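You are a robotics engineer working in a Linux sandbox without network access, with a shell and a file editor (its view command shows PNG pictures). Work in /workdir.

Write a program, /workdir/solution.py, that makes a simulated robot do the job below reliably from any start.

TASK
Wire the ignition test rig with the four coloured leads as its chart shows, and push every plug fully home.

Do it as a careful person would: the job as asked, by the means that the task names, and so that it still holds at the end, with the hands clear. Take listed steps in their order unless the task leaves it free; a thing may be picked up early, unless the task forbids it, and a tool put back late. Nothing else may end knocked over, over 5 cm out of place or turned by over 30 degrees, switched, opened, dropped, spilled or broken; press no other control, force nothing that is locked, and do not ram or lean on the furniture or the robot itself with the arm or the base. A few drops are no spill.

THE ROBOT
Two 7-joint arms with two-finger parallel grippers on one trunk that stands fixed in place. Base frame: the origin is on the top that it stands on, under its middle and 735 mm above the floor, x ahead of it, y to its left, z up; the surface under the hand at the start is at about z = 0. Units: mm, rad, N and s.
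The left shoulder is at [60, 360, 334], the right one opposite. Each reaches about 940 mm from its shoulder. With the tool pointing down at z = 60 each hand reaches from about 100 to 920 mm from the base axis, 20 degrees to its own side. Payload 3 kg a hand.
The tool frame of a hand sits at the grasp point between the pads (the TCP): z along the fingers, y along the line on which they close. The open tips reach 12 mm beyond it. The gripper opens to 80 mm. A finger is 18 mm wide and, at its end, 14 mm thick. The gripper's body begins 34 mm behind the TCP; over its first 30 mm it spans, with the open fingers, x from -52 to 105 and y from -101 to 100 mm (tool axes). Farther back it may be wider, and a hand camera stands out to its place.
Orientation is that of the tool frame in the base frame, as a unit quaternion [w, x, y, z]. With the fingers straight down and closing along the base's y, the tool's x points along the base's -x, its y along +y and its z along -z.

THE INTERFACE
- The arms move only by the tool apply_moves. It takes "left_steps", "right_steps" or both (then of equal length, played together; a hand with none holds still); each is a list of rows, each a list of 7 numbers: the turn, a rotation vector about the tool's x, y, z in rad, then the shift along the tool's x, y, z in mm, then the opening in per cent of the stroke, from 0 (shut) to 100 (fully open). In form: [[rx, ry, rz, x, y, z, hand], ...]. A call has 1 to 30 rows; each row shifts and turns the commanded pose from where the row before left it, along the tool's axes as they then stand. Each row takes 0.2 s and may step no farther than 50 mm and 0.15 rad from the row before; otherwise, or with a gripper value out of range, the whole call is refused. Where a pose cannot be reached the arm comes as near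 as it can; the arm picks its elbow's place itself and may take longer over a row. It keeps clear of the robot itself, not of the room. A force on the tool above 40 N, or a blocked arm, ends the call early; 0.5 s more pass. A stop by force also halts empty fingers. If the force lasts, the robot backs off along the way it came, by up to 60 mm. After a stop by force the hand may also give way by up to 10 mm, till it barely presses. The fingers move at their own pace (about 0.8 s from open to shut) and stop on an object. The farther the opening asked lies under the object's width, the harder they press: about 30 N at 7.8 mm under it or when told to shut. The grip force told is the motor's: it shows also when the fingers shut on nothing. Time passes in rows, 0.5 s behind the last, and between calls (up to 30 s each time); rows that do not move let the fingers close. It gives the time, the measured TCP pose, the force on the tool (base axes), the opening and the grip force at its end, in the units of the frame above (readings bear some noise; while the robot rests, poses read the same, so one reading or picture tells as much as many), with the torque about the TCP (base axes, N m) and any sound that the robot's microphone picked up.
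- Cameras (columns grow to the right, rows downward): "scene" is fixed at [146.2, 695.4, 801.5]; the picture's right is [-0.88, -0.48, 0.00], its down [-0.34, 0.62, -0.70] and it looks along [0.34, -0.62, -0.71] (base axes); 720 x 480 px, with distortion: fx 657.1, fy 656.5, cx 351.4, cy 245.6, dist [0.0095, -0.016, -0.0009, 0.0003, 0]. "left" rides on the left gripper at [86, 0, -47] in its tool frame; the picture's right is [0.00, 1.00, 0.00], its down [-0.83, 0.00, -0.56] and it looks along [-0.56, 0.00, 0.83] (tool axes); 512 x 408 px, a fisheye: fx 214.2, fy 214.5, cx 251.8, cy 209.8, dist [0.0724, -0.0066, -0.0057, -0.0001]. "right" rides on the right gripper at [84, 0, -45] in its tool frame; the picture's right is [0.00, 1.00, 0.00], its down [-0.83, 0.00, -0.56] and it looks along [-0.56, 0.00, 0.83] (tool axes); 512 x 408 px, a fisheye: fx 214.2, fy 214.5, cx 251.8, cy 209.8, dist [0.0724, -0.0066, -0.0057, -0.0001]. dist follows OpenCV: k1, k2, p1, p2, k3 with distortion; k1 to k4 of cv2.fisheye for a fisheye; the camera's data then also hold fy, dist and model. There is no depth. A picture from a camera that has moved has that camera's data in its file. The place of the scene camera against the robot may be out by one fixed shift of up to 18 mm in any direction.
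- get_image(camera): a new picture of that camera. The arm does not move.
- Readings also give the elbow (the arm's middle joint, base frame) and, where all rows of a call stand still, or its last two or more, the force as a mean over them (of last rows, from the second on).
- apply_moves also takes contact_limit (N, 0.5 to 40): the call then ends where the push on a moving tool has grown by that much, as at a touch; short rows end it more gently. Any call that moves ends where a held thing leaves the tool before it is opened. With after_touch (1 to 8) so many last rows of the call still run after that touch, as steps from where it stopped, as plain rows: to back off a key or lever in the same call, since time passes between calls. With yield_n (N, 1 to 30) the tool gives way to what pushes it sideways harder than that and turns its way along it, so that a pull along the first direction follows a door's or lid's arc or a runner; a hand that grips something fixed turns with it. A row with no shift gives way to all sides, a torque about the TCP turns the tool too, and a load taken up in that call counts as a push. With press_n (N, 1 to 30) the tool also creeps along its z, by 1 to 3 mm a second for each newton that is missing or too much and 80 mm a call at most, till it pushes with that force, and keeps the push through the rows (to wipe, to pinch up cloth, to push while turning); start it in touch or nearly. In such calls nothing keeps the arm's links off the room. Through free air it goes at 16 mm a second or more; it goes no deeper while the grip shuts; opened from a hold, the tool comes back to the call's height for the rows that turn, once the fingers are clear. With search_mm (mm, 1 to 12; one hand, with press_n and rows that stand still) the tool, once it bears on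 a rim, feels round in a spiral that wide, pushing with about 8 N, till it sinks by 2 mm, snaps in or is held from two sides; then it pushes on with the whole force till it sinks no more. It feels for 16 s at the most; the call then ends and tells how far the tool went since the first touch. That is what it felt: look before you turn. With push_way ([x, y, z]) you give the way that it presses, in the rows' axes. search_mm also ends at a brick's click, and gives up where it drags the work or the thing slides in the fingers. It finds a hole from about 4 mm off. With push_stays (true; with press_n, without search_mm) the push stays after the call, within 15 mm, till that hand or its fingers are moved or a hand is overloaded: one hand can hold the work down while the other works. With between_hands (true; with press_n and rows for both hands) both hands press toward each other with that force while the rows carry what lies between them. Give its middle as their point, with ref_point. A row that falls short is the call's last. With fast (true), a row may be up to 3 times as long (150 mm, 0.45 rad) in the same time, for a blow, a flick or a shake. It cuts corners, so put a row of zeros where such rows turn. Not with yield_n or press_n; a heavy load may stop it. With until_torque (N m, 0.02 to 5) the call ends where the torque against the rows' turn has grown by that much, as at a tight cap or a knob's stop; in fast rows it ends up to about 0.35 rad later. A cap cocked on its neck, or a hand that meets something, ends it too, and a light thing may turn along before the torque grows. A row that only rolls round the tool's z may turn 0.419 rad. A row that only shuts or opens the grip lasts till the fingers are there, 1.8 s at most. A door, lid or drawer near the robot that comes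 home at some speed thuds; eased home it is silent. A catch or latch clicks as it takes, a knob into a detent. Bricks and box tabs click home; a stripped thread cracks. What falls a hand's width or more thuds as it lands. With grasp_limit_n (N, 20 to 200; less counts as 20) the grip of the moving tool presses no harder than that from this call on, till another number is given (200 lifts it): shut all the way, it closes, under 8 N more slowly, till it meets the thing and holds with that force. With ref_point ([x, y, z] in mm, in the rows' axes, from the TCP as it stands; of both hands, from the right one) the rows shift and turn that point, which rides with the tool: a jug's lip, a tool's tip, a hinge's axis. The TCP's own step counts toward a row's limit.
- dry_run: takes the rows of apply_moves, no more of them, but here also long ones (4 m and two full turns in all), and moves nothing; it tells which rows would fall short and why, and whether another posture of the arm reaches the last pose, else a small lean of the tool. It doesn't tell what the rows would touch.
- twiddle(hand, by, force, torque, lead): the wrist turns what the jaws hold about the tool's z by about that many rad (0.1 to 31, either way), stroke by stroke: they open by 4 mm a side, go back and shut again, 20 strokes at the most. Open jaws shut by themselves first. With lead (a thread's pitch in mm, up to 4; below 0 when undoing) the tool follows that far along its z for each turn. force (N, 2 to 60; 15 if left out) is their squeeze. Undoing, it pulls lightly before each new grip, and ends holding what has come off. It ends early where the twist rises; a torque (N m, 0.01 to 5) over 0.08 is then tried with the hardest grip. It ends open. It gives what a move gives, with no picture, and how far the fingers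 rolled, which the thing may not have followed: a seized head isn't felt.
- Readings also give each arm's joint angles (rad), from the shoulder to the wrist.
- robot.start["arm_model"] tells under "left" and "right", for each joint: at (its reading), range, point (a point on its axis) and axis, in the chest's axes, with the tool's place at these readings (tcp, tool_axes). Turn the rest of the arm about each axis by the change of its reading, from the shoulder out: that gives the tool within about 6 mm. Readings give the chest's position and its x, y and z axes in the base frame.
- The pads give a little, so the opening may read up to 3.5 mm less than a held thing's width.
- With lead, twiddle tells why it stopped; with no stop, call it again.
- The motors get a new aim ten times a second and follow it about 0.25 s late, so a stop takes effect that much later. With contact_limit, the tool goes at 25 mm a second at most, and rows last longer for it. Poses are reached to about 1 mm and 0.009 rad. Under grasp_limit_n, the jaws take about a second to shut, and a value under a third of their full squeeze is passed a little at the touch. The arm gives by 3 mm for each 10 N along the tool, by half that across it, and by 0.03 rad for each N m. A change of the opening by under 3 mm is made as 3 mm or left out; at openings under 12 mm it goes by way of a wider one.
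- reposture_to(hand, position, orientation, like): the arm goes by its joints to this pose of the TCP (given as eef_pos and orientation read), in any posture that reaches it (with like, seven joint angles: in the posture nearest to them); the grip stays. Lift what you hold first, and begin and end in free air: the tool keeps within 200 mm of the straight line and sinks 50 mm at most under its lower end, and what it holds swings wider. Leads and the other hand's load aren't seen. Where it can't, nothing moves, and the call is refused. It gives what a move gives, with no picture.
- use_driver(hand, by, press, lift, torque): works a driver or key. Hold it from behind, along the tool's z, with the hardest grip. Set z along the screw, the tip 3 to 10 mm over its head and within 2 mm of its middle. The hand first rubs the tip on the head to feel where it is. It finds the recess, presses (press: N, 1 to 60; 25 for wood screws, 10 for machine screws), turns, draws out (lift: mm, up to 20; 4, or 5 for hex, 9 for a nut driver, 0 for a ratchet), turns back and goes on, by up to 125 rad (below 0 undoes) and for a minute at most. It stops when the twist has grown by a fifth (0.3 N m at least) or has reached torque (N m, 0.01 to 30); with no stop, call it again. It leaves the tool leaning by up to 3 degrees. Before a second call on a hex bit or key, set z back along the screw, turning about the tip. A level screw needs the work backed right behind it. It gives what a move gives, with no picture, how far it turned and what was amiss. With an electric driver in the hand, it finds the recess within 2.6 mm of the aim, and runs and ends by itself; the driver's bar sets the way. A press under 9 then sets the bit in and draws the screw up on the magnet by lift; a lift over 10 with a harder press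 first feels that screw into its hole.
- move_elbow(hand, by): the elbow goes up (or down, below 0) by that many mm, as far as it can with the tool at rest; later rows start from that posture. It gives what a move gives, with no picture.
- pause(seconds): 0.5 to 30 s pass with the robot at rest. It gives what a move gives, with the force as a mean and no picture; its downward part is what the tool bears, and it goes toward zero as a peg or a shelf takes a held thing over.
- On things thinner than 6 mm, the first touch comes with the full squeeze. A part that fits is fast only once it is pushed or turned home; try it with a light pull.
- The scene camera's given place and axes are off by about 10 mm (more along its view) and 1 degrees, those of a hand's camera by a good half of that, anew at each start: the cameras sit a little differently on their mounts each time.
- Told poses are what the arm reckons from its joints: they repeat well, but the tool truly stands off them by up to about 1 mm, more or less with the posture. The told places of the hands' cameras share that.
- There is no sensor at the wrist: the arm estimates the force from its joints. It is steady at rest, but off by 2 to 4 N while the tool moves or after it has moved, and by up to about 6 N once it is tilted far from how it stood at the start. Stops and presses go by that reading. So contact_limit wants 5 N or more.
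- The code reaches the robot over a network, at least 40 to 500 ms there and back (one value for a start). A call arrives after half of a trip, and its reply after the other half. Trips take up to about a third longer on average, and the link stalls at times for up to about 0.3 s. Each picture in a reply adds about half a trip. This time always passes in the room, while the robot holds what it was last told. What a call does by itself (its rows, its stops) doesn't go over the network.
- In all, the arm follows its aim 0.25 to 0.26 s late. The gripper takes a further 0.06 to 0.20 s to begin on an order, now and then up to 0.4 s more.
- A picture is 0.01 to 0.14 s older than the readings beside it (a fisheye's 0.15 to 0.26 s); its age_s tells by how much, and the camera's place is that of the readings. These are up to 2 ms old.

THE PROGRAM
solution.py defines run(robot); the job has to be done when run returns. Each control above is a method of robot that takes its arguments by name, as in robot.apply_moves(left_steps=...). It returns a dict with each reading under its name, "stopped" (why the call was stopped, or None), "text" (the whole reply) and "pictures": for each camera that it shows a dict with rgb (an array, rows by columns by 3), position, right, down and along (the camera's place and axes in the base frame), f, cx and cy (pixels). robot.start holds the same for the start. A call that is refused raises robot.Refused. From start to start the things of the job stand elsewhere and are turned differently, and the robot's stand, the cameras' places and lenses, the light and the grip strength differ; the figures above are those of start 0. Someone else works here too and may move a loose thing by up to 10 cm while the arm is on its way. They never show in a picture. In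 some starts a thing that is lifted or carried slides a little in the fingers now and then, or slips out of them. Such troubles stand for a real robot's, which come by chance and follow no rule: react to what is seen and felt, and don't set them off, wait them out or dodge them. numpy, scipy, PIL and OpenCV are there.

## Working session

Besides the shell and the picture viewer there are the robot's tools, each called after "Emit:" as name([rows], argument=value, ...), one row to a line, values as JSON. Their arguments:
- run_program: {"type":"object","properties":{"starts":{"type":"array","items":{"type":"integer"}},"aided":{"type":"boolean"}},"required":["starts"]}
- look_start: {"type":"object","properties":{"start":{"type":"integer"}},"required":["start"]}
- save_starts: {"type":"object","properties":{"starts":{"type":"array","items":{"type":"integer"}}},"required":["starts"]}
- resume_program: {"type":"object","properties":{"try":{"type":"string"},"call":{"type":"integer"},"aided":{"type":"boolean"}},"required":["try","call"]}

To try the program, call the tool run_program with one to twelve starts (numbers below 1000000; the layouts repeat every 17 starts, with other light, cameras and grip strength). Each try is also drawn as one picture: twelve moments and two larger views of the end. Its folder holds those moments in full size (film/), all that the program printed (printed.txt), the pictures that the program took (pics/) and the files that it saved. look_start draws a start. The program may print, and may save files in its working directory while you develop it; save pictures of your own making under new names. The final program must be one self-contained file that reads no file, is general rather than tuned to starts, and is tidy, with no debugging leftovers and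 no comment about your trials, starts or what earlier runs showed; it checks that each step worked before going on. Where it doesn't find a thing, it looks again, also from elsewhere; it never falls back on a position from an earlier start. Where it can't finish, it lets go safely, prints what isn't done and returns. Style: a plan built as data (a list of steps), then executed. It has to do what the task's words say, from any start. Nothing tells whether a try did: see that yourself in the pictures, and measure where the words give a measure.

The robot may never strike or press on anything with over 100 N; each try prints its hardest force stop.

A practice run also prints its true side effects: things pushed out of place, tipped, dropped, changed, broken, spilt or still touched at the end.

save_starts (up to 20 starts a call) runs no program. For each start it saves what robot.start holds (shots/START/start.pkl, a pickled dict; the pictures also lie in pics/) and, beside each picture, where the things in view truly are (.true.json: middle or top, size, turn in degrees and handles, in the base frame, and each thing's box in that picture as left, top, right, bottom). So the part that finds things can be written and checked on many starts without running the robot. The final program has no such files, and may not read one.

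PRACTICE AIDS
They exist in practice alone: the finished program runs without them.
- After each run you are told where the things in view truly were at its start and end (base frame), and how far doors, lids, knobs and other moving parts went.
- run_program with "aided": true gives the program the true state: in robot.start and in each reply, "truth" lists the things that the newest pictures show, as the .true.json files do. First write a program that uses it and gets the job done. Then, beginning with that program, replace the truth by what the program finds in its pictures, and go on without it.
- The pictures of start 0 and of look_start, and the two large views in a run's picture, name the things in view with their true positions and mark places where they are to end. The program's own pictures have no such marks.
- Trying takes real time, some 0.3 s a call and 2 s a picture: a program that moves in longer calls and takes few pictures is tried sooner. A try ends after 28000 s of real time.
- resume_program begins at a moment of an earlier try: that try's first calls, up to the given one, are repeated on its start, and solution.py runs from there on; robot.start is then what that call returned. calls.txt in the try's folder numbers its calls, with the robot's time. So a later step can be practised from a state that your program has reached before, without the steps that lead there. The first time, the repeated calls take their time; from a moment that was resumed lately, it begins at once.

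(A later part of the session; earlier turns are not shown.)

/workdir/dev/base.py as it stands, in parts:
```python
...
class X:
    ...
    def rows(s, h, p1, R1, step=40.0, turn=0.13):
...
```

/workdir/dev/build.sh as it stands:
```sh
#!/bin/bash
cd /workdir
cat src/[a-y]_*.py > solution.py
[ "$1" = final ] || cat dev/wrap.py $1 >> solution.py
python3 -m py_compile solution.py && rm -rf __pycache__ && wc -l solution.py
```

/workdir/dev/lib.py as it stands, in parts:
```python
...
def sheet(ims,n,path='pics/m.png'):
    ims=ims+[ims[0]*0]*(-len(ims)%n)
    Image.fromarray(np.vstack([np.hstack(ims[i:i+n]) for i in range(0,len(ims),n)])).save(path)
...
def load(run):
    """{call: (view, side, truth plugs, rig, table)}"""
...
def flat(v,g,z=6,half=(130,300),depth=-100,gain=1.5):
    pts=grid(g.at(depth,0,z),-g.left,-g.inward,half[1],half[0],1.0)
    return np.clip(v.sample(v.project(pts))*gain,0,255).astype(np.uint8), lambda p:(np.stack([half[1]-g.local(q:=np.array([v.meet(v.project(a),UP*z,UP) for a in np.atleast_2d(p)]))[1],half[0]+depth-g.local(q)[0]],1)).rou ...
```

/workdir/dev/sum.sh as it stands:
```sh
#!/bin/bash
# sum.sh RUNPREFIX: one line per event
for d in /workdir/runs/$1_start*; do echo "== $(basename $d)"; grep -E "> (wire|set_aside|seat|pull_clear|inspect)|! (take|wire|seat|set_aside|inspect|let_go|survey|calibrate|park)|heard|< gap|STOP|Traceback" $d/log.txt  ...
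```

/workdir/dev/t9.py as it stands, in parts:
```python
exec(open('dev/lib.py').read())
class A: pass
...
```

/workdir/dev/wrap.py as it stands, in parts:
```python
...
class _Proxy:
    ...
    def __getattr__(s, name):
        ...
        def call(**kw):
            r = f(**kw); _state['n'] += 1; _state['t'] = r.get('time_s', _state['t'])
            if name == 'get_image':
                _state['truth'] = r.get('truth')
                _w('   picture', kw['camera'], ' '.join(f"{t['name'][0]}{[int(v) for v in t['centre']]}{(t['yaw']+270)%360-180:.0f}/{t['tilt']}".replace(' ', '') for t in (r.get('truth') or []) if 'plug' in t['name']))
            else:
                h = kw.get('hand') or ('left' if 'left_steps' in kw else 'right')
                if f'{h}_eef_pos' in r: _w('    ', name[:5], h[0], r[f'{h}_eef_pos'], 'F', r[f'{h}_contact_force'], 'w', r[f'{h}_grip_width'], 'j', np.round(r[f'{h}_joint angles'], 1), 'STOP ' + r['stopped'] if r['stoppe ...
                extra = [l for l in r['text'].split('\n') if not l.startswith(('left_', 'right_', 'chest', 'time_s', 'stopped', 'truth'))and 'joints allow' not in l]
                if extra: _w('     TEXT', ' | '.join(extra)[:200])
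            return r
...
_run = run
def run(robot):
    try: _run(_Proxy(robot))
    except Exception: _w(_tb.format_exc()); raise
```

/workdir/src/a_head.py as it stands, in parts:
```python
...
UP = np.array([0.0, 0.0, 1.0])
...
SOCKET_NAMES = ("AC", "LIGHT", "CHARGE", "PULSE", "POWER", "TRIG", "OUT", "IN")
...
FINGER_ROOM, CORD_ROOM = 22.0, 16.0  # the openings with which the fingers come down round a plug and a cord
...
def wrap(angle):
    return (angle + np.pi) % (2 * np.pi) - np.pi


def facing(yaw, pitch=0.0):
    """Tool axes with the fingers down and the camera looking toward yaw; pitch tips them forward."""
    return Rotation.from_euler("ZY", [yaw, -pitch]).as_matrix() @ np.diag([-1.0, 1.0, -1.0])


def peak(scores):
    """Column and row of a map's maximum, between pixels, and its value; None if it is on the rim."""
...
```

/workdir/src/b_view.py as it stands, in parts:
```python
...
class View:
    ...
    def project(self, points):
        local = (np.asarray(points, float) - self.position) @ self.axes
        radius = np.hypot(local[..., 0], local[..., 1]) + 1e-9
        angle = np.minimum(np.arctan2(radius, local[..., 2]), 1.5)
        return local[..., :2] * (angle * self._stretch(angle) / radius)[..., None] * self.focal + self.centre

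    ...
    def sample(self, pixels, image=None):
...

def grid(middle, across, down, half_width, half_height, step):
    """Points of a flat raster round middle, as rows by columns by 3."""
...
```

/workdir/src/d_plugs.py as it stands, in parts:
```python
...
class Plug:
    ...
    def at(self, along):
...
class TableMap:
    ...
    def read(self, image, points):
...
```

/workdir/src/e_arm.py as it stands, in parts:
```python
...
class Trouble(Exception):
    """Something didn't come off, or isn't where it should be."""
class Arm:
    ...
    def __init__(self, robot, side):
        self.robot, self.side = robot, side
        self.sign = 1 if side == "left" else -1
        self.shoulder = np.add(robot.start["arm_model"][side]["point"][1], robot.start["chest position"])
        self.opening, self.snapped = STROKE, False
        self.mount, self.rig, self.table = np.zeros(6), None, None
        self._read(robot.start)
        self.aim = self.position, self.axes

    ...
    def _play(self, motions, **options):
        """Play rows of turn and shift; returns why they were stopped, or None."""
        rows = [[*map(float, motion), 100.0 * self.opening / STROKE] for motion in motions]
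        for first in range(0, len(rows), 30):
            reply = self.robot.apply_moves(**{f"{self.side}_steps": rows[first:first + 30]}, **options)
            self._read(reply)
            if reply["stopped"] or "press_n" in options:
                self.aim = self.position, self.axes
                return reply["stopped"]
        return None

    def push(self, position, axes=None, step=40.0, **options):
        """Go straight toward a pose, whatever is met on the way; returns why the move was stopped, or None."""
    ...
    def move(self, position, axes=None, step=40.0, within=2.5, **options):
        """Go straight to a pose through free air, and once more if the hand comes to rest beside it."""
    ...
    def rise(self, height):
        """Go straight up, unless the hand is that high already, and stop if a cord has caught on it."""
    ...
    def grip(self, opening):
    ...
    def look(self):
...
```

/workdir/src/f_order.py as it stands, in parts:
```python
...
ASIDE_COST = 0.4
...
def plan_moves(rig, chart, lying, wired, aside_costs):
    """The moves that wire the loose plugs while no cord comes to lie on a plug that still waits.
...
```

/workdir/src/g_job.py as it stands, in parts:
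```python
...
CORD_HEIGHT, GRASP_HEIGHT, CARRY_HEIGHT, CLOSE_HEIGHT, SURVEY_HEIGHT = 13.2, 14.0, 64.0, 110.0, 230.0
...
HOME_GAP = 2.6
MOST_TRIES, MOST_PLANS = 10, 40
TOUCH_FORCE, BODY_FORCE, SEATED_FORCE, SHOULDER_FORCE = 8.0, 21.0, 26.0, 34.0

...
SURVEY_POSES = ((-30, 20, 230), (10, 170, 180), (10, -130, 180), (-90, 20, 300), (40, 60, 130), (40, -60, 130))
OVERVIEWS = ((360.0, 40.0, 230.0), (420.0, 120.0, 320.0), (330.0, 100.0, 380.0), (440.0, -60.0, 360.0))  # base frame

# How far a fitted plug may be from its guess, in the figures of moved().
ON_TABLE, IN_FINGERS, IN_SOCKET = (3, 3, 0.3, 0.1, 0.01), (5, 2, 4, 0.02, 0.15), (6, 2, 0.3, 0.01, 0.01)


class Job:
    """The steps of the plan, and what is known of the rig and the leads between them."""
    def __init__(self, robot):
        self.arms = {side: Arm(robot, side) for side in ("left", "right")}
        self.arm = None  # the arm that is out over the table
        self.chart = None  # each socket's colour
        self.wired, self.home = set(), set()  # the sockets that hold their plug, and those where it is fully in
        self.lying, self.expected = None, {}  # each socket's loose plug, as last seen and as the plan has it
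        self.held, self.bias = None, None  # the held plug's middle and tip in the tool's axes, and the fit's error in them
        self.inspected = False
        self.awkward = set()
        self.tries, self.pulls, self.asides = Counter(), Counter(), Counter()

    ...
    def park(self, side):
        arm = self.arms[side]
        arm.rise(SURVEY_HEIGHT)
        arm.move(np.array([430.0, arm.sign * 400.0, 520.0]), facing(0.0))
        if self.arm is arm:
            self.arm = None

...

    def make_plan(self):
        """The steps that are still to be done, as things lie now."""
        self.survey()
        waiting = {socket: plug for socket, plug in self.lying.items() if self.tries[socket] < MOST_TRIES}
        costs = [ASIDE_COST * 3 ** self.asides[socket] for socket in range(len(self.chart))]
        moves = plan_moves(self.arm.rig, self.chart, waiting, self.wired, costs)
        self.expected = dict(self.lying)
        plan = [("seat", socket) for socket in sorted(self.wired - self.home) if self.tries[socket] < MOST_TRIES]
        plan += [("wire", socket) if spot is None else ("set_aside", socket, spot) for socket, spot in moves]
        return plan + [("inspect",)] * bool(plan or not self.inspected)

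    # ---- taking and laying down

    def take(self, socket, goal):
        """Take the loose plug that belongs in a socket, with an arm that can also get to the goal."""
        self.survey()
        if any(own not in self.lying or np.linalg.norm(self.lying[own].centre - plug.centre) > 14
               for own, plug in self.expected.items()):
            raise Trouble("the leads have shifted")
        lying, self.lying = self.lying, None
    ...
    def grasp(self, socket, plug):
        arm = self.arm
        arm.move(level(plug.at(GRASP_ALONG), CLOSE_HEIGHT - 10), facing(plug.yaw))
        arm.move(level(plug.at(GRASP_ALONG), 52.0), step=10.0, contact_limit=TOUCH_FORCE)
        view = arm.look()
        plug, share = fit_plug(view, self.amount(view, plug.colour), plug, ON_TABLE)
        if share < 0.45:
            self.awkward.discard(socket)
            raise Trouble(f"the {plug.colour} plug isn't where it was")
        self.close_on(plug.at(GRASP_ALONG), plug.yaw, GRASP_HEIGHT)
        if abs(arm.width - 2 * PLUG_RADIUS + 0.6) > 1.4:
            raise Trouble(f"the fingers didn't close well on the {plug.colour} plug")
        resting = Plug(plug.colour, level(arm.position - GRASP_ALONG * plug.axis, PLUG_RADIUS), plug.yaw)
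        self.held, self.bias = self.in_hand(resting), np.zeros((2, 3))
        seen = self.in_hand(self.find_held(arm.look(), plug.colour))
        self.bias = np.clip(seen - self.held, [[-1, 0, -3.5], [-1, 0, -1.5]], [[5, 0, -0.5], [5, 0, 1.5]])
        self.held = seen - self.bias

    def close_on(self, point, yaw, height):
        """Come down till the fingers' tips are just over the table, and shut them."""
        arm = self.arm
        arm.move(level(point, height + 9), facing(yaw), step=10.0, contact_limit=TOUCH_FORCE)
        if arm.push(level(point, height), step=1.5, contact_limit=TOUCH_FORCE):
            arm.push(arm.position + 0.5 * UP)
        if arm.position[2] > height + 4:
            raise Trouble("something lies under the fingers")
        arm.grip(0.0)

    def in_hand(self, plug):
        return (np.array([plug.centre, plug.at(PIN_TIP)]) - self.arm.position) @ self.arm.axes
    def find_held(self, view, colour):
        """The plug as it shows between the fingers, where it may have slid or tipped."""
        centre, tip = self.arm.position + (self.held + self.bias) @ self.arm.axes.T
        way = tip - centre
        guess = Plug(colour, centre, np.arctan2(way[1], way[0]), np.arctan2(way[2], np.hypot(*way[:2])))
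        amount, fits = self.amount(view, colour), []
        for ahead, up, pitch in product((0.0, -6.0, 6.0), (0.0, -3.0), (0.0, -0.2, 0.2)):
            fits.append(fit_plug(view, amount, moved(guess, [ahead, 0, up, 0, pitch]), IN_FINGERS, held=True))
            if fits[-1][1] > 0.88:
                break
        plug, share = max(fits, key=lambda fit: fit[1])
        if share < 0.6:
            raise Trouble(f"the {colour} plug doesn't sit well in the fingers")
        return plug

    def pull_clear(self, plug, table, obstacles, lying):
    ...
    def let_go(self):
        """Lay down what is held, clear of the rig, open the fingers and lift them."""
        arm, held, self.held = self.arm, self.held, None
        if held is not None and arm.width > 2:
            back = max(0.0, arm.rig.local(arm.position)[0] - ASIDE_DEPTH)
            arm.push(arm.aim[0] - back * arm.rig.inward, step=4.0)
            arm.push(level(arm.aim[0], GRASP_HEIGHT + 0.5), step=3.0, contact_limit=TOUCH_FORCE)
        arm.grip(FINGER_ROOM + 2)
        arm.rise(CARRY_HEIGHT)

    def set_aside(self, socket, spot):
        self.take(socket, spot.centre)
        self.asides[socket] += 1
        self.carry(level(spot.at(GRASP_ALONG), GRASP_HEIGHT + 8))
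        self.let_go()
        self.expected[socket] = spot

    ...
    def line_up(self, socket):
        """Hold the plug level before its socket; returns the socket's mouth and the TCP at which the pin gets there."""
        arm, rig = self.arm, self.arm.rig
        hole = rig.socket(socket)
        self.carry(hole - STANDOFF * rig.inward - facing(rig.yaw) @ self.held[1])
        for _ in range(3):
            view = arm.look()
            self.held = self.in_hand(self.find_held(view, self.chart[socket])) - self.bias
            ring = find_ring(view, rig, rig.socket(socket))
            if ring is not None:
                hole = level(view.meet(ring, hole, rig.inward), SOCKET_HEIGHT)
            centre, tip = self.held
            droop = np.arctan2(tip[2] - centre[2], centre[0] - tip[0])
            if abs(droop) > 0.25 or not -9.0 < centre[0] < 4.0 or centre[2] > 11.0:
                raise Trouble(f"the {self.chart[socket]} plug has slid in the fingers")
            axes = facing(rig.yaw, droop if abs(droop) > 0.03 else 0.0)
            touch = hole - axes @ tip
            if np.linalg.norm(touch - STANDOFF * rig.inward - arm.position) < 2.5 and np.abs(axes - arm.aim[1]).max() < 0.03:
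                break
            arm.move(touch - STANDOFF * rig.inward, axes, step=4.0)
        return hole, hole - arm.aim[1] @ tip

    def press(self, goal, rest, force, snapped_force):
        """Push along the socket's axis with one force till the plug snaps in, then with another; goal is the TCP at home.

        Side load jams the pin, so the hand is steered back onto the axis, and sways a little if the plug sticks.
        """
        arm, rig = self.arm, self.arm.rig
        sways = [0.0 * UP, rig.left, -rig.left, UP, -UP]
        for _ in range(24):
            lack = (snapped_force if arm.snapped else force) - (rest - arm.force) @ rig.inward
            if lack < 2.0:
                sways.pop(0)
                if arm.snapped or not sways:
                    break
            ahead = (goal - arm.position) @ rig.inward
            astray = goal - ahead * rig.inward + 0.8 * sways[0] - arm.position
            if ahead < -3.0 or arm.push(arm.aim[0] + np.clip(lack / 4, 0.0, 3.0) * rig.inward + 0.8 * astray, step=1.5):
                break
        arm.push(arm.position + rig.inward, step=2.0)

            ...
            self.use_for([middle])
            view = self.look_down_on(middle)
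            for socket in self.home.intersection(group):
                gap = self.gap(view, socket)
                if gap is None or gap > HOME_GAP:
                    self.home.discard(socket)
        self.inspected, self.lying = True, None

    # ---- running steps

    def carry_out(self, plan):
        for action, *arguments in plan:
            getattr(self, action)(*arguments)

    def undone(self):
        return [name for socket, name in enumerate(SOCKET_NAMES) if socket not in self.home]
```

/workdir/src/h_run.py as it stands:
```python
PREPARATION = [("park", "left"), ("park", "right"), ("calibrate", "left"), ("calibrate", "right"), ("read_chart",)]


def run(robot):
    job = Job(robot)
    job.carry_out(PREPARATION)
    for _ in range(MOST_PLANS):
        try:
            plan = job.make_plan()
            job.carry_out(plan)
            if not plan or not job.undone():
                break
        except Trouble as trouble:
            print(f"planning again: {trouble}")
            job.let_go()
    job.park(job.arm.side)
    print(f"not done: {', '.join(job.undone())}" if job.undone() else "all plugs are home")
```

View /workdir/pics/m.png

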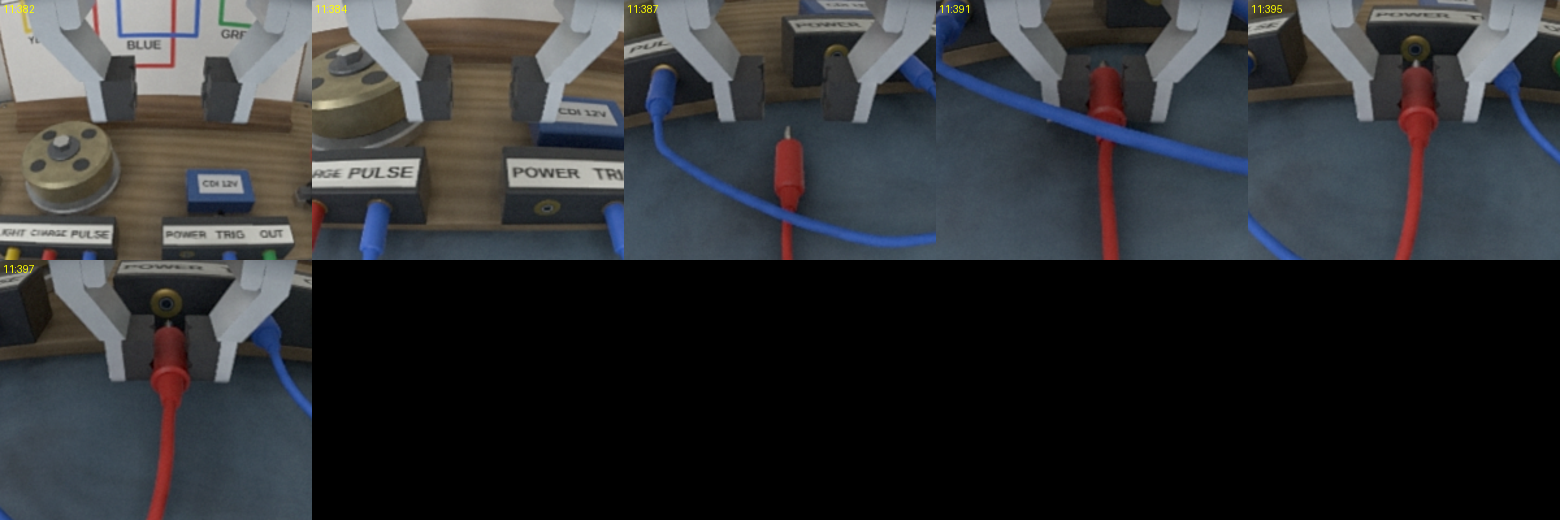

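```bash
cd /workdir && cat > dev/jumps.py <<'E'
import sys,glob,re,numpy as np
chart='yyrbrbgg'
for f in sorted(sum((glob.glob(f'/workdir/runs/{p}_start*/log.txt') for p in sys.argv[1:]),[])):
    last={}; cur=None; handled=set(); out=[]; H=[]
    for l in open(f):
        m=re.search(r'> (wire|set_aside|seat) (\d)',l)
        if m: cur=chart[int(m[2])]
        if '> close_on' in l: handled.add(cur)
        if '] held' in l: H.append((l.split()[0],np.array(re.findall(r'-?\d+\.\d*',l.split('held')[1])[:6],float)))
        if '   picture' in l:
            now={}
            for c,x,y,z in re.findall(r'([yrbg])\[(-?\d+),(-?\d+),(-?\d+)\]',l): now.setdefault(c,[]).append(np.array([x,y,z],float))
            for c,P in now.items():
                if len(P)==2:
                    if c in last and c not in handled:
                        d=max(np.linalg.norm(a-b) for a,b in zip(P,last[c]))
                        if d>12: out.append(f'{l.split()[0]}] {c} {d:.0f} (hand {sorted(handled)})')
                    last[c]=P
            if 'picture' in l and handled and re.search(r'zzz',l): pass
            prev=handled
        if '] lying' in l: handled=set()
    print(f.split('/')[3],'; '.join(out))
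E
python3 dev/jumps.py 009 010 011; grep -h "left the\|thud\|slid" runs/0{09,10,11}_start*/log.txt | head; grep -h "TEXT" runs/0{09,10,11}_start*/log.txt | sed -E 's/^[^T]*TEXT//; s/[-0-9.]+/N/g' | sort | uniq -c | sort -rn | head
```

```text
009_start0 [135] r 13 (hand ['b'])
009_start1 
009_start2 [228] g 13 (hand ['b'])
009_start3 
009_start4 
009_start5 
010_start10 
010_start11 [276] b 115 (hand ['g']); [290] g 109 (hand ['b'])
010_start6 
010_start7 
010_start8 
010_start9 
011_start12 
011_start13 
011_start14 
011_start15 
011_start16 
    188  hardest press of base, trunk or arm so far: N N | stops so far: N
    131  heard: snap
      5  heard: snap | hardest press of base, trunk or arm so far: N N | stops so far: N
      4  the left tool went since the first touch: [N, N, N]
      2  the right tool went since the first touch: [N, N, N]
      1  the right forearm leant on something, up to N N | hardest press of base, trunk or arm so far: N N | stops so far: N
```

```bash
cd /workdir && python3 - <<'E'
exec(open('dev/lib.py').read())
D=load('010_start11'); ims=[]
for n in sorted(D):
    v,side,tr,g,tab=D[n]
    if v.position[2]>260 and n>190:
        a,_=flat(v,g,half=(120,190),depth=-90); 
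        pts=grid(g.at(-90,-90,6),-g.left,-g.inward,190,120,1.0); a=np.clip(v.sample(v.project(pts))*1.5,0,255).astype(np.uint8)
        cv2.putText(a,str(n),(3,14),0,.5,(255,255,0)); ims.append(a)
sheet(ims,4)
E
```

```text
(no output)
```

View /workdir/pics/m.png

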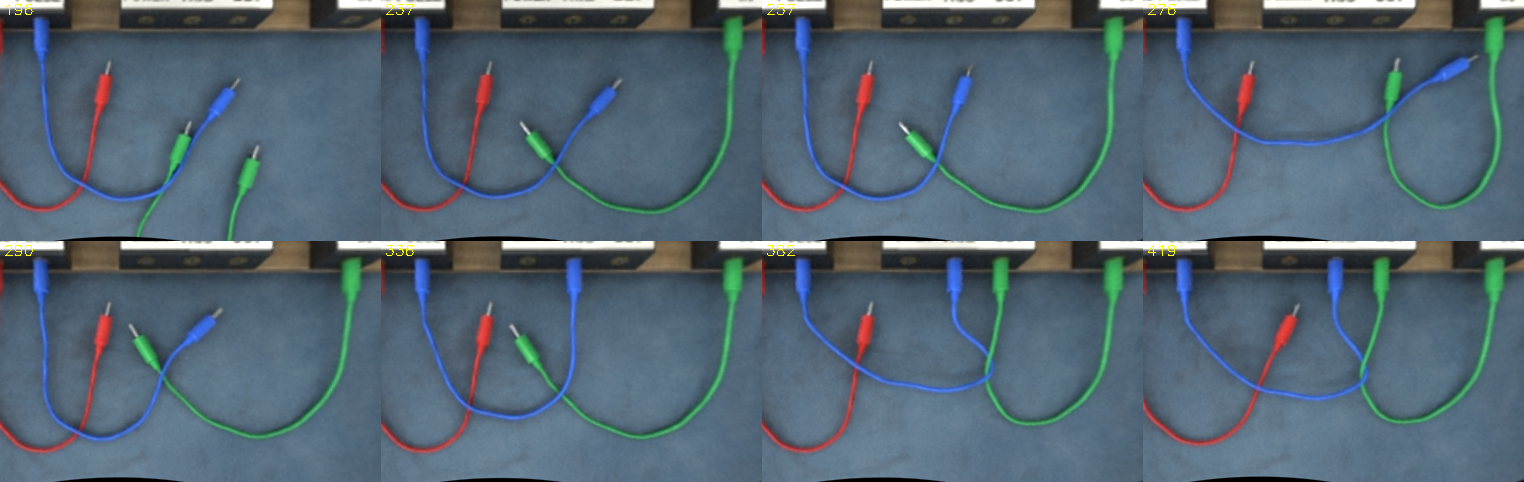

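```bash
cd /workdir && cat > dev/slides.py <<'E'
import sys,glob,re,numpy as np
np.set_printoptions(precision=1,suppress=True)
for f in sorted(sum((glob.glob(f'/workdir/runs/{p}_start*/log.txt') for p in sys.argv[1:]),[])):
    out=[]; prev=None; kind=None
    for l in open(f):
        if '> grasp' in l: kind='g'
        if '> line_up' in l: kind='l'
        if '] held' in l:
            h=np.array(re.findall(r'-?\d+\.\d*',l.split('held')[1])[:6],float)
            if kind=='l' and np.abs(h-prev).max()>1.8: out.append(f'{l.split()[0]}] {h-prev}')
            prev=h
    if out: print(f.split('/')[3],'; '.join(out))
E
python3 dev/slides.py 009 010 011; grep -B6 -A6 "left the" runs/007_start2/log.txt | cut -c1-220 | head -30
```

```text
009_start2 [88] [ 2.  -0.2 -1.1  2.1 -0.2 -0.6]
009_start4 [187] [-0.1  0.8  0.9 -0.2  0.7 -1.9]
010_start11 [397] [ 9.3  0.1 -2.7  8.8  0.1 -6.4]
010_start9 [91] [ 0.2  0.3  0.   0.1  0.4 -2. ]
[96 155s]      apply r (302.10, 212.00, 13.80) F (-2.90, -0.70, 1.20) w 11.10 j [ 1.   0.7  0.2  1.9 -0.3  0.5  1.9] 
[96 155s]      TEXT right joints allow a turn about the tool's z of: [0.873, -5.934]
[97 155s]    picture right y[404,275,30]-1/91 y[306,210,6]-30/90 r[404,140,30]-1/91 r[320,85,6]-20/90 b[367,-84,6]-9/90 b[356,-155,6]-8/90 g[331,-119,6]-6/90 g[322,-191,6]-7/90
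[97 155s] < fit (<y [299.6 212.9   8.8] -29.5 -4.6>, 1.00)
[97 155s] < pick ([[ -1.52  -0.01   7.8 ] [-30.52  -0.08   7.73]], [[  2.63  -0.49   4.96] [-26.28  -0.45   7.22]])
[97 155s] > insert 1 [[ -1.52  -0.01   7.8 ] [-30.52  -0.08   7.73]] [[  2.63  -0.49   4.96] [-26.28  -0.45   7.22]]
[98 157s]      apply r (302.60, 211.80, 64.00) F (-0.40, -1.60, 1.40) w 0.00 j [ 0.9  0.6  0.2  1.9 -0.2  0.6  1.8] STOP stopped in row 5 (right hand): the held thing left the tool; the commanded pose is now the measured
[98 157s]      TEXT right joints allow a turn about the tool's z of: [0.873, -5.934]
[98 157s] ! insert the right hand didn't get to [302. 212.  64.]: stopped in row 5 (right hand): the held thing left the tool; the commanded pose is now the measured one
[98 157s] ! wire the right hand didn't get to [302. 212.  64.]: stopped in row 5 (right hand): the held thing left the tool; the commanded pose is now the measured one
[99 158s]      apply r (302.60, 211.90, 64.00) F (-0.50, -1.60, 1.60) w 28.10 j [ 0.9  0.6  0.2  1.9 -0.2  0.6  1.8] 
[99 158s]      TEXT right joints allow a turn about the tool's z of: [0.873, -5.934]
[99 158s] > wire 1
[99 158s] > find_plug 1
[99 158s] > survey 137.00
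[100 160s]      apply r (384.70, 181.10, 230.20) F (-1.10, -1.40, -0.90) w 28.10 j [ 0.7  0.4  0.4  1.9 -0.2  0.9  1.1] 
```

```bash
cd /workdir && cp -r src /workdir/dev/src_v1 && python3 - <<'E'
def sub(p,a,b):
    s=open(p).read(); assert s.count(a)==1,(p,a,s.count(a)); open(p,'w').write(s.replace(a,b))
g='src/g_job.py'; e='src/e_arm.py'
sub(e,"""            reply = self.robot.apply_moves(**{f"{self.side}_steps": rows[first:first + 30]}, **options)
""","""            try:
                reply = self.robot.apply_moves(**{f"{self.side}_steps": rows[first:first + 30]}, **options)
            except self.robot.Refused as refusal:
                self.aim = self.position, self.axes
                raise Trouble(f"a move was refused: {refusal}") from refusal
""")
sub(e,"""        self.mount, self.rig, self.table = np.zeros(6), None, None
""","""        self.mount, self.rig, self.table = np.zeros(6), None, None  # all as this hand's camera has them
""")
sub(g,"""        arm.move(np.array([430.0, arm.sign * 400.0, 520.0]), facing(0.0))
""","""        arm.move(PARKED * [1, arm.sign, 1], facing(0.0))
""")
sub(g,"""OVERVIEWS = (""","""PARKED = np.array([540.0, 380.0, 490.0])  # base frame, for the left hand; so far ahead that the elbow doesn't swing out
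OVERVIEWS = (""")
# the reference fit
sub(g,"""        self.held, self.bias = self.in_hand(resting), np.zeros((2, 3))
        seen = self.in_hand(self.find_held(arm.look(), plug.colour))
        self.bias = np.clip(seen - self.held, [[-1, 0, -3.5], [-1, 0, -1.5]], [[5, 0, -0.5], [5, 0, 1.5]])
        self.held = seen - self.bias
""","""        self.held, self.bias = self.in_hand(resting), HELD_BIAS
        seen, share = self.find_held(arm.look(), plug.colour)
        if share > 0.8 and np.all(np.abs(seen - self.held - HELD_BIAS) < [3.0, 1.5, 1.5]):
            self.bias = (seen - self.held) * [1, 0, 1]
""")
sub(g,'''        """The plug as it shows between the fingers, where it may have slid or tipped."""''',
'''        """The plug as it shows between the fingers, where it may have slid or tipped, and the share of it that fits."""''')
sub(g,"""        if share < 0.6:
            raise Trouble(f"the {colour} plug doesn't sit well in the fingers")
        return plug
""","""        return self.in_hand(plug), share
""")
sub(g,"""            self.held = self.in_hand(self.find_held(view, self.chart[socket])) - self.bias
""","""            seen, share = self.find_held(view, self.chart[socket])
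            if share < 0.6:
                raise Trouble(f"the {self.chart[socket]} plug doesn't sit well in the fingers")
            self.held = seen - self.bias
""")
sub(g,"""IN_SOCKET = (3, 3, 0.3, 0.1, 0.01), (5, 2, 4, 0.02, 0.15), (6, 2, 0.3, 0.01, 0.01)
""","""IN_SOCKET = (3, 3, 0.3, 0.1, 0.01), (5, 2, 4, 0.02, 0.15), (6, 2, 0.3, 0.01, 0.01)
# The pads hide part of a held plug, which shifts its fitted middle and tip by about this much along the tool's axes.
HELD_BIAS = np.array([[2.5, 0.0, -2.1], [2.5, 0.0, 0.1]])
""")
# pressing
sub(g,"""        Side load jams the pin, so the hand is steered back onto the axis, and sways a little if the plug sticks.
        \"\"\"
        arm, rig = self.arm, self.arm.rig
        sways = [0.0 * UP, rig.left, -rig.left, UP, -UP]
        for _ in range(24):
            lack = (snapped_force if arm.snapped else force) - (rest - arm.force) @ rig.inward
            if lack < 2.0:
                sways.pop(0)
                if arm.snapped or not sways:
                    break
            ahead = (goal - arm.position) @ rig.inward
            astray = goal - ahead * rig.inward + 0.8 * sways[0] - arm.position
            if ahead < -3.0 or arm.push(arm.aim[0] + np.clip(lack / 4, 0.0, 3.0) * rig.inward + 0.8 * astray, step=1.5):
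                break
""","""        Side load jams the pin, so the hand gives way to it, and sways a little if the plug sticks.
        \"\"\"
        arm, rig = self.arm, self.arm.rig
        sways = [0.0 * UP, rig.left, -rig.left, UP, -UP]
        for _ in range(24):
            load = arm.force - rest
            lack = (snapped_force if arm.snapped else force) + load @ rig.inward
            if lack < 2.0:
                sways.pop(0)
                if arm.snapped or not sways:
                    break
            load += SWAY_FORCE * sways[0]
            step = np.clip(lack / 4, 0.0, 3.0) * rig.inward + 0.2 * (load @ rig.left) * rig.left + 0.25 * load[2] * UP
            if (arm.position - goal) @ rig.inward > 3.0 or arm.push(arm.aim[0] + step, step=1.5):
                break
""")
sub(g,"TOUCH_FORCE, BODY_FORCE, SEATED_FORCE, SHOULDER_FORCE = 8.0, 21.0, 26.0, 34.0","TOUCH_FORCE, SWAY_FORCE, BODY_FORCE, SEATED_FORCE, SHOULDER_FORCE = 8.0, 3.0, 21.0, 26.0, 34.0")
sub(g,"""        arm.grip(0.0)
        self.press(goal, arm.force, SHOULDER_FORCE, SEATED_FORCE)
""","""        rest = arm.force
        arm.grip(0.0)
        self.press(goal, rest, SHOULDER_FORCE, SEATED_FORCE)
""")
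# planning and running
s=open(g).read()
a=s.index("    def make_plan(self):"); b=s.index("    # ---- taking and laying down")
s=s[:a]+s[b:]
a=s.index("    # ---- running steps")
s=s[:a]+'''    # ---- the plan

    def make_plan(self):
        """The steps that are still to be done, as far as they can be told from what is known now."""
        unready = [side for side, arm in self.arms.items() if arm.table is None]
        if self.chart is None:
            steps = [("park", side) for side in unready] + [("calibrate", side) for side in unready]
            return steps + [("read_chart",), ("survey",)] if self.failures < 3 else []
        if self.inspected and not self.undone():
            return []
        if self.lying is None:
            return [("survey",)]
        waiting = {socket: plug for socket, plug in self.lying.items() if self.tries[socket] < MOST_TRIES}
        costs = [ASIDE_COST * 3 ** self.asides[socket] for socket in range(len(self.chart))]
        moves = plan_moves(self.arm.rig, self.chart, waiting, self.wired, costs)
        self.expected = dict(self.lying)
        steps = [("seat", socket) for socket in sorted(self.wired - self.home) if self.tries[socket] < MOST_TRIES]
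        steps += [("wire", socket) if spot is None else ("set_aside", socket, spot) for socket, spot in moves]
        return steps + [("inspect",)] if steps or not self.inspected else []

    def carry_out(self, steps):
        """Do steps in their order; returns whether all of them came off."""
        for action, *arguments in steps:
            try:
                getattr(self, action)(*arguments)
            except Trouble as trouble:
                print(f"{action}: {trouble}")
                self.failures += 1
                return False
        return True

    def undone(self):
        return [name for socket, name in enumerate(SOCKET_NAMES) if socket not in self.home]


'''
open(g,'w').write(s)
sub(g,"""        self.inspected = False
        self.awkward""","""        self.inspected, self.failures = False, 0
        self.awkward""")
sub(g,"MOST_TRIES, MOST_PLANS = 10, 40","MOST_TRIES, MOST_PLANS = 10, 80")
sub(g,"""        arm, held, self.held = self.arm, self.held, None
        if held is not None and arm.width > 2:
""","""        arm, held, self.held = self.arm, self.held, None
        if arm is None or arm.position[2] > CARRY_HEIGHT + 20:
            return
        if held is not None and arm.width > 2:
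""")
sub(g,"""    def set_aside(self, socket, spot):""",'''    def shake_off(self):
        """Free the open hand from a cord that has caught on it: sink, open wide, draw back and rise again."""
        arm = self.arm
        arm.push(arm.position - 15.0 * UP, step=4.0, contact_limit=TOUCH_FORCE)
        arm.grip(2 * FINGER_ROOM)
        arm.push(arm.position + 15.0 * UP + 15.0 * arm.axes[:, 0], step=4.0, contact_limit=TOUCH_FORCE)
        arm.rise(CLOSE_HEIGHT)

    def set_aside(self, socket, spot):''')
open('src/h_run.py','w').write('''def run(robot):
    job = Job(robot)
    for _ in range(MOST_PLANS):
        plan = job.make_plan()
        if not plan:
            break
        if not job.carry_out(plan) and not job.carry_out([("let_go",)]):
            job.carry_out([("shake_off",)])
    if job.arm:
        job.carry_out([("park", job.arm.side)])
    print(f"not done: {', '.join(job.undone())}" if job.undone() else "all plugs are home")


''')
sub('dev/wrap.py',"'j', np.round(r[f'{h}_joint angles'], 1),","'j', np.round(r[f'{h}_joint angles'], 1), 'e', int(r[f'{h}_elbow'][1]),")
E
dev/build.sh
```

```text
1163 solution.py
```

Emit:
run_program(starts=[6,11,19,31], aided=true)

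```text
start 6: the program ran to its end; ended at 820 s after 386 calls; force stops 0; side effects: none; picture: runs/013_start6/film.png
truly, at the start (base frame, mm): yellow patch lead middle [203.0, 219.0, 3.0]; yellow plug middle [297.0, 258.0, 6.0], turned -88.0 degrees; yellow plug middle [299.0, 186.0, 6.0], turned -88.0 degrees; red patch lead middle [180.0, 124.0, 3.0]; red plug middle [281.0, 138.0, 6.0], turned -103.0 degrees; red plug middle [264.0, 68.0, 6.0], turned -103.0 degrees; blue patch lead middle [205.0, -88.0, 3.0]; blue plug middle [271.0, -11.0, 6.0], turned -61.0 degrees; blue plug middle [306.0, -75.0, 6.0], turned -61.0 degrees; green patch lead middle [200.0, -202.0, 3.0]; green plug middle [284.0, -144.0, 6.0], turned -76.0 degrees; green plug middle [301.0, -214.0, 6.0], turned -76.0 degrees
truly, at the end (base frame, mm): yellow patch lead middle [261.0, 229.0, 14.0]; yellow plug middle [354.0, 275.0, 30.0], turned -90.0 degrees; yellow plug middle [354.0, 182.0, 30.0], turned -90.0 degrees; red patch lead middle [263.0, 72.0, 14.0]; red plug middle [354.0, 140.0, 30.0], turned -90.0 degrees; red plug middle [354.0, 2.0, 30.0], turned -90.0 degrees; blue patch lead middle [263.0, 29.0, 16.0]; blue plug middle [354.0, 98.0, 30.0], turned -90.0 degrees; blue plug middle [354.0, -40.0, 30.0], turned -90.0 degrees; green patch lead middle [261.0, -133.0, 15.0]; green plug middle [354.0, -82.0, 30.0], turned -90.0 degrees; green plug middle [354.0, -185.0, 30.0], turned -90.0 degrees
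all plugs are home

start 11: the program ran to its end; ended at 1125 s after 493 calls; force stops 0; side effects: none; picture: runs/013_start11/film.png
truly, at the start (base frame, mm): yellow patch lead middle [220.0, 166.0, 3.0]; yellow plug middle [318.0, 195.0, 6.0], turned -94.0 degrees; yellow plug middle [312.0, 124.0, 6.0], turned -94.0 degrees; red patch lead middle [269.0, 44.0, 3.0]; red plug middle [367.0, 70.0, 6.0], turned -96.0 degrees; red plug middle [359.0, -2.0, 6.0], turned -96.0 degrees; blue patch lead middle [270.0, -113.0, 4.0]; blue plug middle [371.0, -113.0, 6.0], turned -110.0 degrees; blue plug middle [346.0, -180.0, 6.0], turned -110.0 degrees; green patch lead middle [198.0, -138.0, 3.0]; green plug middle [300.0, -136.0, 6.0], turned -110.0 degrees; green plug middle [276.0, -204.0, 6.0], turned -110.0 degrees
truly, at the end (base frame, mm): yellow patch lead middle [311.0, 129.0, 14.0]; yellow plug middle [404.0, 175.0, 30.0], turned -90.0 degrees; yellow plug middle [404.0, 82.0, 30.0], turned -90.0 degrees; red patch lead middle [313.0, -29.0, 14.0]; red plug middle [404.0, 40.0, 30.0], turned -90.0 degrees; red plug middle [404.0, -98.0, 30.0], turned -90.0 degrees; blue patch lead middle [313.0, -74.0, 15.0]; blue plug middle [404.0, -2.0, 30.0], turned -90.0 degrees; blue plug middle [404.0, -140.0, 30.0], turned -90.0 degrees; green patch lead middle [311.0, -233.0, 14.0]; green plug middle [404.0, -182.0, 30.0], turned -91.0 degrees; green plug middle [404.0, -285.0, 30.0], turned -90.0 degrees
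set_aside: the leads have shifted
wire: the leads have shifted
wire: the blue plug had to be pulled clear
wire: the leads have shifted
wire: the blue plug had to be pulled clear
wire: the leads have shifted
wire: the blue plug has slid in the fingers
all plugs are home

start 19: the program ran to its end; ended at 751 s after 397 calls; force stops 0; side effects: none; picture: runs/013_start19/film.png
truly, at the start (base frame, mm): yellow patch lead middle [242.0, 296.0, 3.0]; yellow plug middle [341.0, 278.0, 6.0], turned -122.0 degrees; yellow plug middle [304.0, 216.0, 6.0], turned -121.0 degrees; red patch lead middle [253.0, 167.0, 3.0]; red plug middle [353.0, 151.0, 6.0], turned -120.0 degrees; red plug middle [318.0, 88.0, 6.0], turned -120.0 degrees; blue patch lead middle [268.0, -105.0, 3.0]; blue plug middle [367.0, -84.0, 6.0], turned -99.0 degrees; blue plug middle [356.0, -155.0, 6.0], turned -98.0 degrees; green patch lead middle [232.0, -143.0, 4.0]; green plug middle [331.0, -119.0, 6.0], turned -96.0 degrees; green plug middle [322.0, -191.0, 6.0], turned -97.0 degrees
truly, at the end (base frame, mm): yellow patch lead middle [311.0, 229.0, 14.0]; yellow plug middle [404.0, 275.0, 30.0], turned -91.0 degrees; yellow plug middle [404.0, 182.0, 30.0], turned -90.0 degrees; red patch lead middle [314.0, 71.0, 14.0]; red plug middle [404.0, 140.0, 30.0], turned -90.0 degrees; red plug middle [404.0, 2.0, 30.0], turned -90.0 degrees; blue patch lead middle [320.0, 8.0, 16.0]; blue plug middle [404.0, 98.0, 30.0], turned -90.0 degrees; blue plug middle [404.0, -40.0, 30.0], turned -90.0 degrees; green patch lead middle [314.0, -118.0, 18.0]; green plug middle [404.0, -82.0, 30.0], turned -90.0 degrees; green plug middle [404.0, -185.0, 30.0],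 turned -90.0 degrees
wire: the leads have shifted
all plugs are home

start 31: the program ran to its end; ended at 663 s after 359 calls; force stops 0; side effects: none; picture: runs/013_start31/film.png
truly, at the start (base frame, mm): yellow patch lead middle [214.0, 277.0, 3.0]; yellow plug middle [313.0, 255.0, 6.0], turned -123.0 degrees; yellow plug middle [273.0, 195.0, 6.0], turned -123.0 degrees; red patch lead middle [214.0, 128.0, 3.0]; red plug middle [315.0, 137.0, 6.0], turned -106.0 degrees; red plug middle [296.0, 68.0, 6.0], turned -106.0 degrees; blue patch lead middle [214.0, 4.0, 3.0]; blue plug middle [315.0, 7.0, 6.0], turned -109.0 degrees; blue plug middle [292.0, -61.0, 6.0], turned -109.0 degrees; green patch lead middle [215.0, -220.0, 3.0]; green plug middle [311.0, -186.0, 6.0], turned -91.0 degrees; green plug middle [310.0, -258.0, 6.0], turned -91.0 degrees
truly, at the end (base frame, mm): yellow patch lead middle [261.0, 179.0, 14.0]; yellow plug middle [354.0, 225.0, 30.0], turned -91.0 degrees; yellow plug middle [354.0, 132.0, 30.0], turned -90.0 degrees; red patch lead middle [263.0, 22.0, 15.0]; red plug middle [354.0, 90.0, 30.0], turned -90.0 degrees; red plug middle [354.0, -48.0, 30.0], turned -90.0 degrees; blue patch lead middle [264.0, -22.0, 14.0]; blue plug middle [354.0, 48.0, 30.0], turned -90.0 degrees; blue plug middle [354.0, -90.0, 30.0], turned -90.0 degrees; green patch lead middle [261.0, -183.0, 15.0]; green plug middle [354.0, -132.0, 30.0], turned -90.0 degrees; green plug middle [354.0, -235.0, 30.0], turned -90.0 degrees
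all plugs are home
```

```bash
cd /workdir && cat > dev/press.py <<'E'
import sys,glob,re,numpy as np
for p in sys.argv[1:]:
    body=sh=0; F=[]; lat=[]; eb=[]; peak=[]
    for f in sorted(glob.glob(f'/workdir/runs/{p}_start*/log.txt')):
        mode=None; last=None; prev=None
        for l in open(f):
            if '> press_shoulder' in l or '> wire' in l: mode='s' if 'shoulder' in l else 'b'
            m=re.search(r'apply (\w) \(.*?\) F \((.*?)\)(?:.* e (-?\d+))?',l)
            if m:
                prev,last=last,np.array(m[2].split(','),float); peak.append(np.linalg.norm(last))
                if m[3] and m[1]=='r': eb.append(int(m[3]))
                if last[0]<-12: lat.append(np.hypot(*last[1:]))
            if 'heard: snap' in l:
                body+=mode=='b'; sh+=mode=='s'; F.append(-prev[0])
    print(p,'body',body,'shoulder',sh,'force before snap',np.percentile(F,[5,50,95,100]).round(1),'side',np.percentile(lat,[50,90,100]).round(1),'elbow',min(eb,default=0),'peak',round(max(peak)))
E
python3 dev/press.py 010 011 013; dev/sum.sh 013 | sed -n 1,2p; python3 - <<'E'
exec(open('/workdir/dev/lib.py').read())
D=load('013_start11'); ims=[]
for n in sorted(D):
    v,side,tr,g,tab=D[n]
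    if v.position[2]>260 and n>150:
        pts=grid(g.at(-90,-90,6),-g.left,-g.inward,190,120,1.0); a=np.clip(v.sample(v.project(pts))*1.5,0,255).astype(np.uint8)
        cv2.putText(a,str(n),(3,14),0,.5,(255,255,0)); ims.append(a)
sheet(ims,4)
E
```

```text
010 body 34 shoulder 14 force before snap [11.4 15.8 27.9 30. ] side [ 4.2  7.9 16.4] elbow 0 peak 31
011 body 26 shoulder 14 force before snap [ 9.2 15.8 22.8 32.3] side [ 4.3  8.3 12.6] elbow 0 peak 33
013 body 25 shoulder 7 force before snap [12.5 15.2 21.1 22.3] side [2.2 4.4 8.3] elbow -395 peak 27
== 013_start11
32 > set_aside 4 <r [355.3 -56.3   6. ] 0.1 0.0>; 48 > wire 2; 72 snap; 85 > wire 1; 109 snap; 120 > wire 0; 145 snap; 159 > wire 3; 185 snap; 198 > wire 7; 227 snap; 242 > set_aside 5 <b [355.4 -98.3   6. ] 0.1 0.0>; 245 ! take the leads have shifted; 245 ! set_aside the leads have shifted; 245 > set_aside 5 <b [ 354.4 -154.     6. ] 0.0 0.0>; 261 > set_aside 6 <g [ 354.4 -210.     6. ] 0.0 0.0>; 280 > wire 5; 283 ! take the leads have shifted; 283 ! wire the leads have shifted; 283 > wire 5; 285 > pull_clear <b [ 366.6 -266.2    6. ] -68.5 -0.0> TableMap array {4:<r [355.3 -56.9  ; 291 ! take the blue plug had to be pulled clear; 291 ! wire the blue plug had to be pulled clear; 296 > set_aside 6 <g [ 354.4 -224.     6. ] 0.0 0.0>; 313 > wire 5; 316 ! take the leads have shifted; 316 ! wire the leads have shifted; 316 > wire 5; 318 > pull_clear <b [ 338.7 -263.9    6. ] -77.9 -0.0> TableMap array {4:<r [355.7 -56.8  ; 324 ! take the blue plug had to be pulled clear; 324 ! wire the blue plug had to be pulled clear; 329 > wire 6; 359 snap; 371 > wire 4; 374 ! take the leads have shifted; 374 ! wire the leads have shifted; 374 > wire 5; 387 ! wire the blue plug has slid in the fingers; 394 > wire 5; 430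 snap; 437 > wire 4; 476 snap; 482 > inspect; 485 g 1.03; 485 g 0.63; 487 g 0.09; 487 g 0.87; 489 g 0.20; 489 g 0.89; 491 g 0.23; 491 g 0.36; 
```

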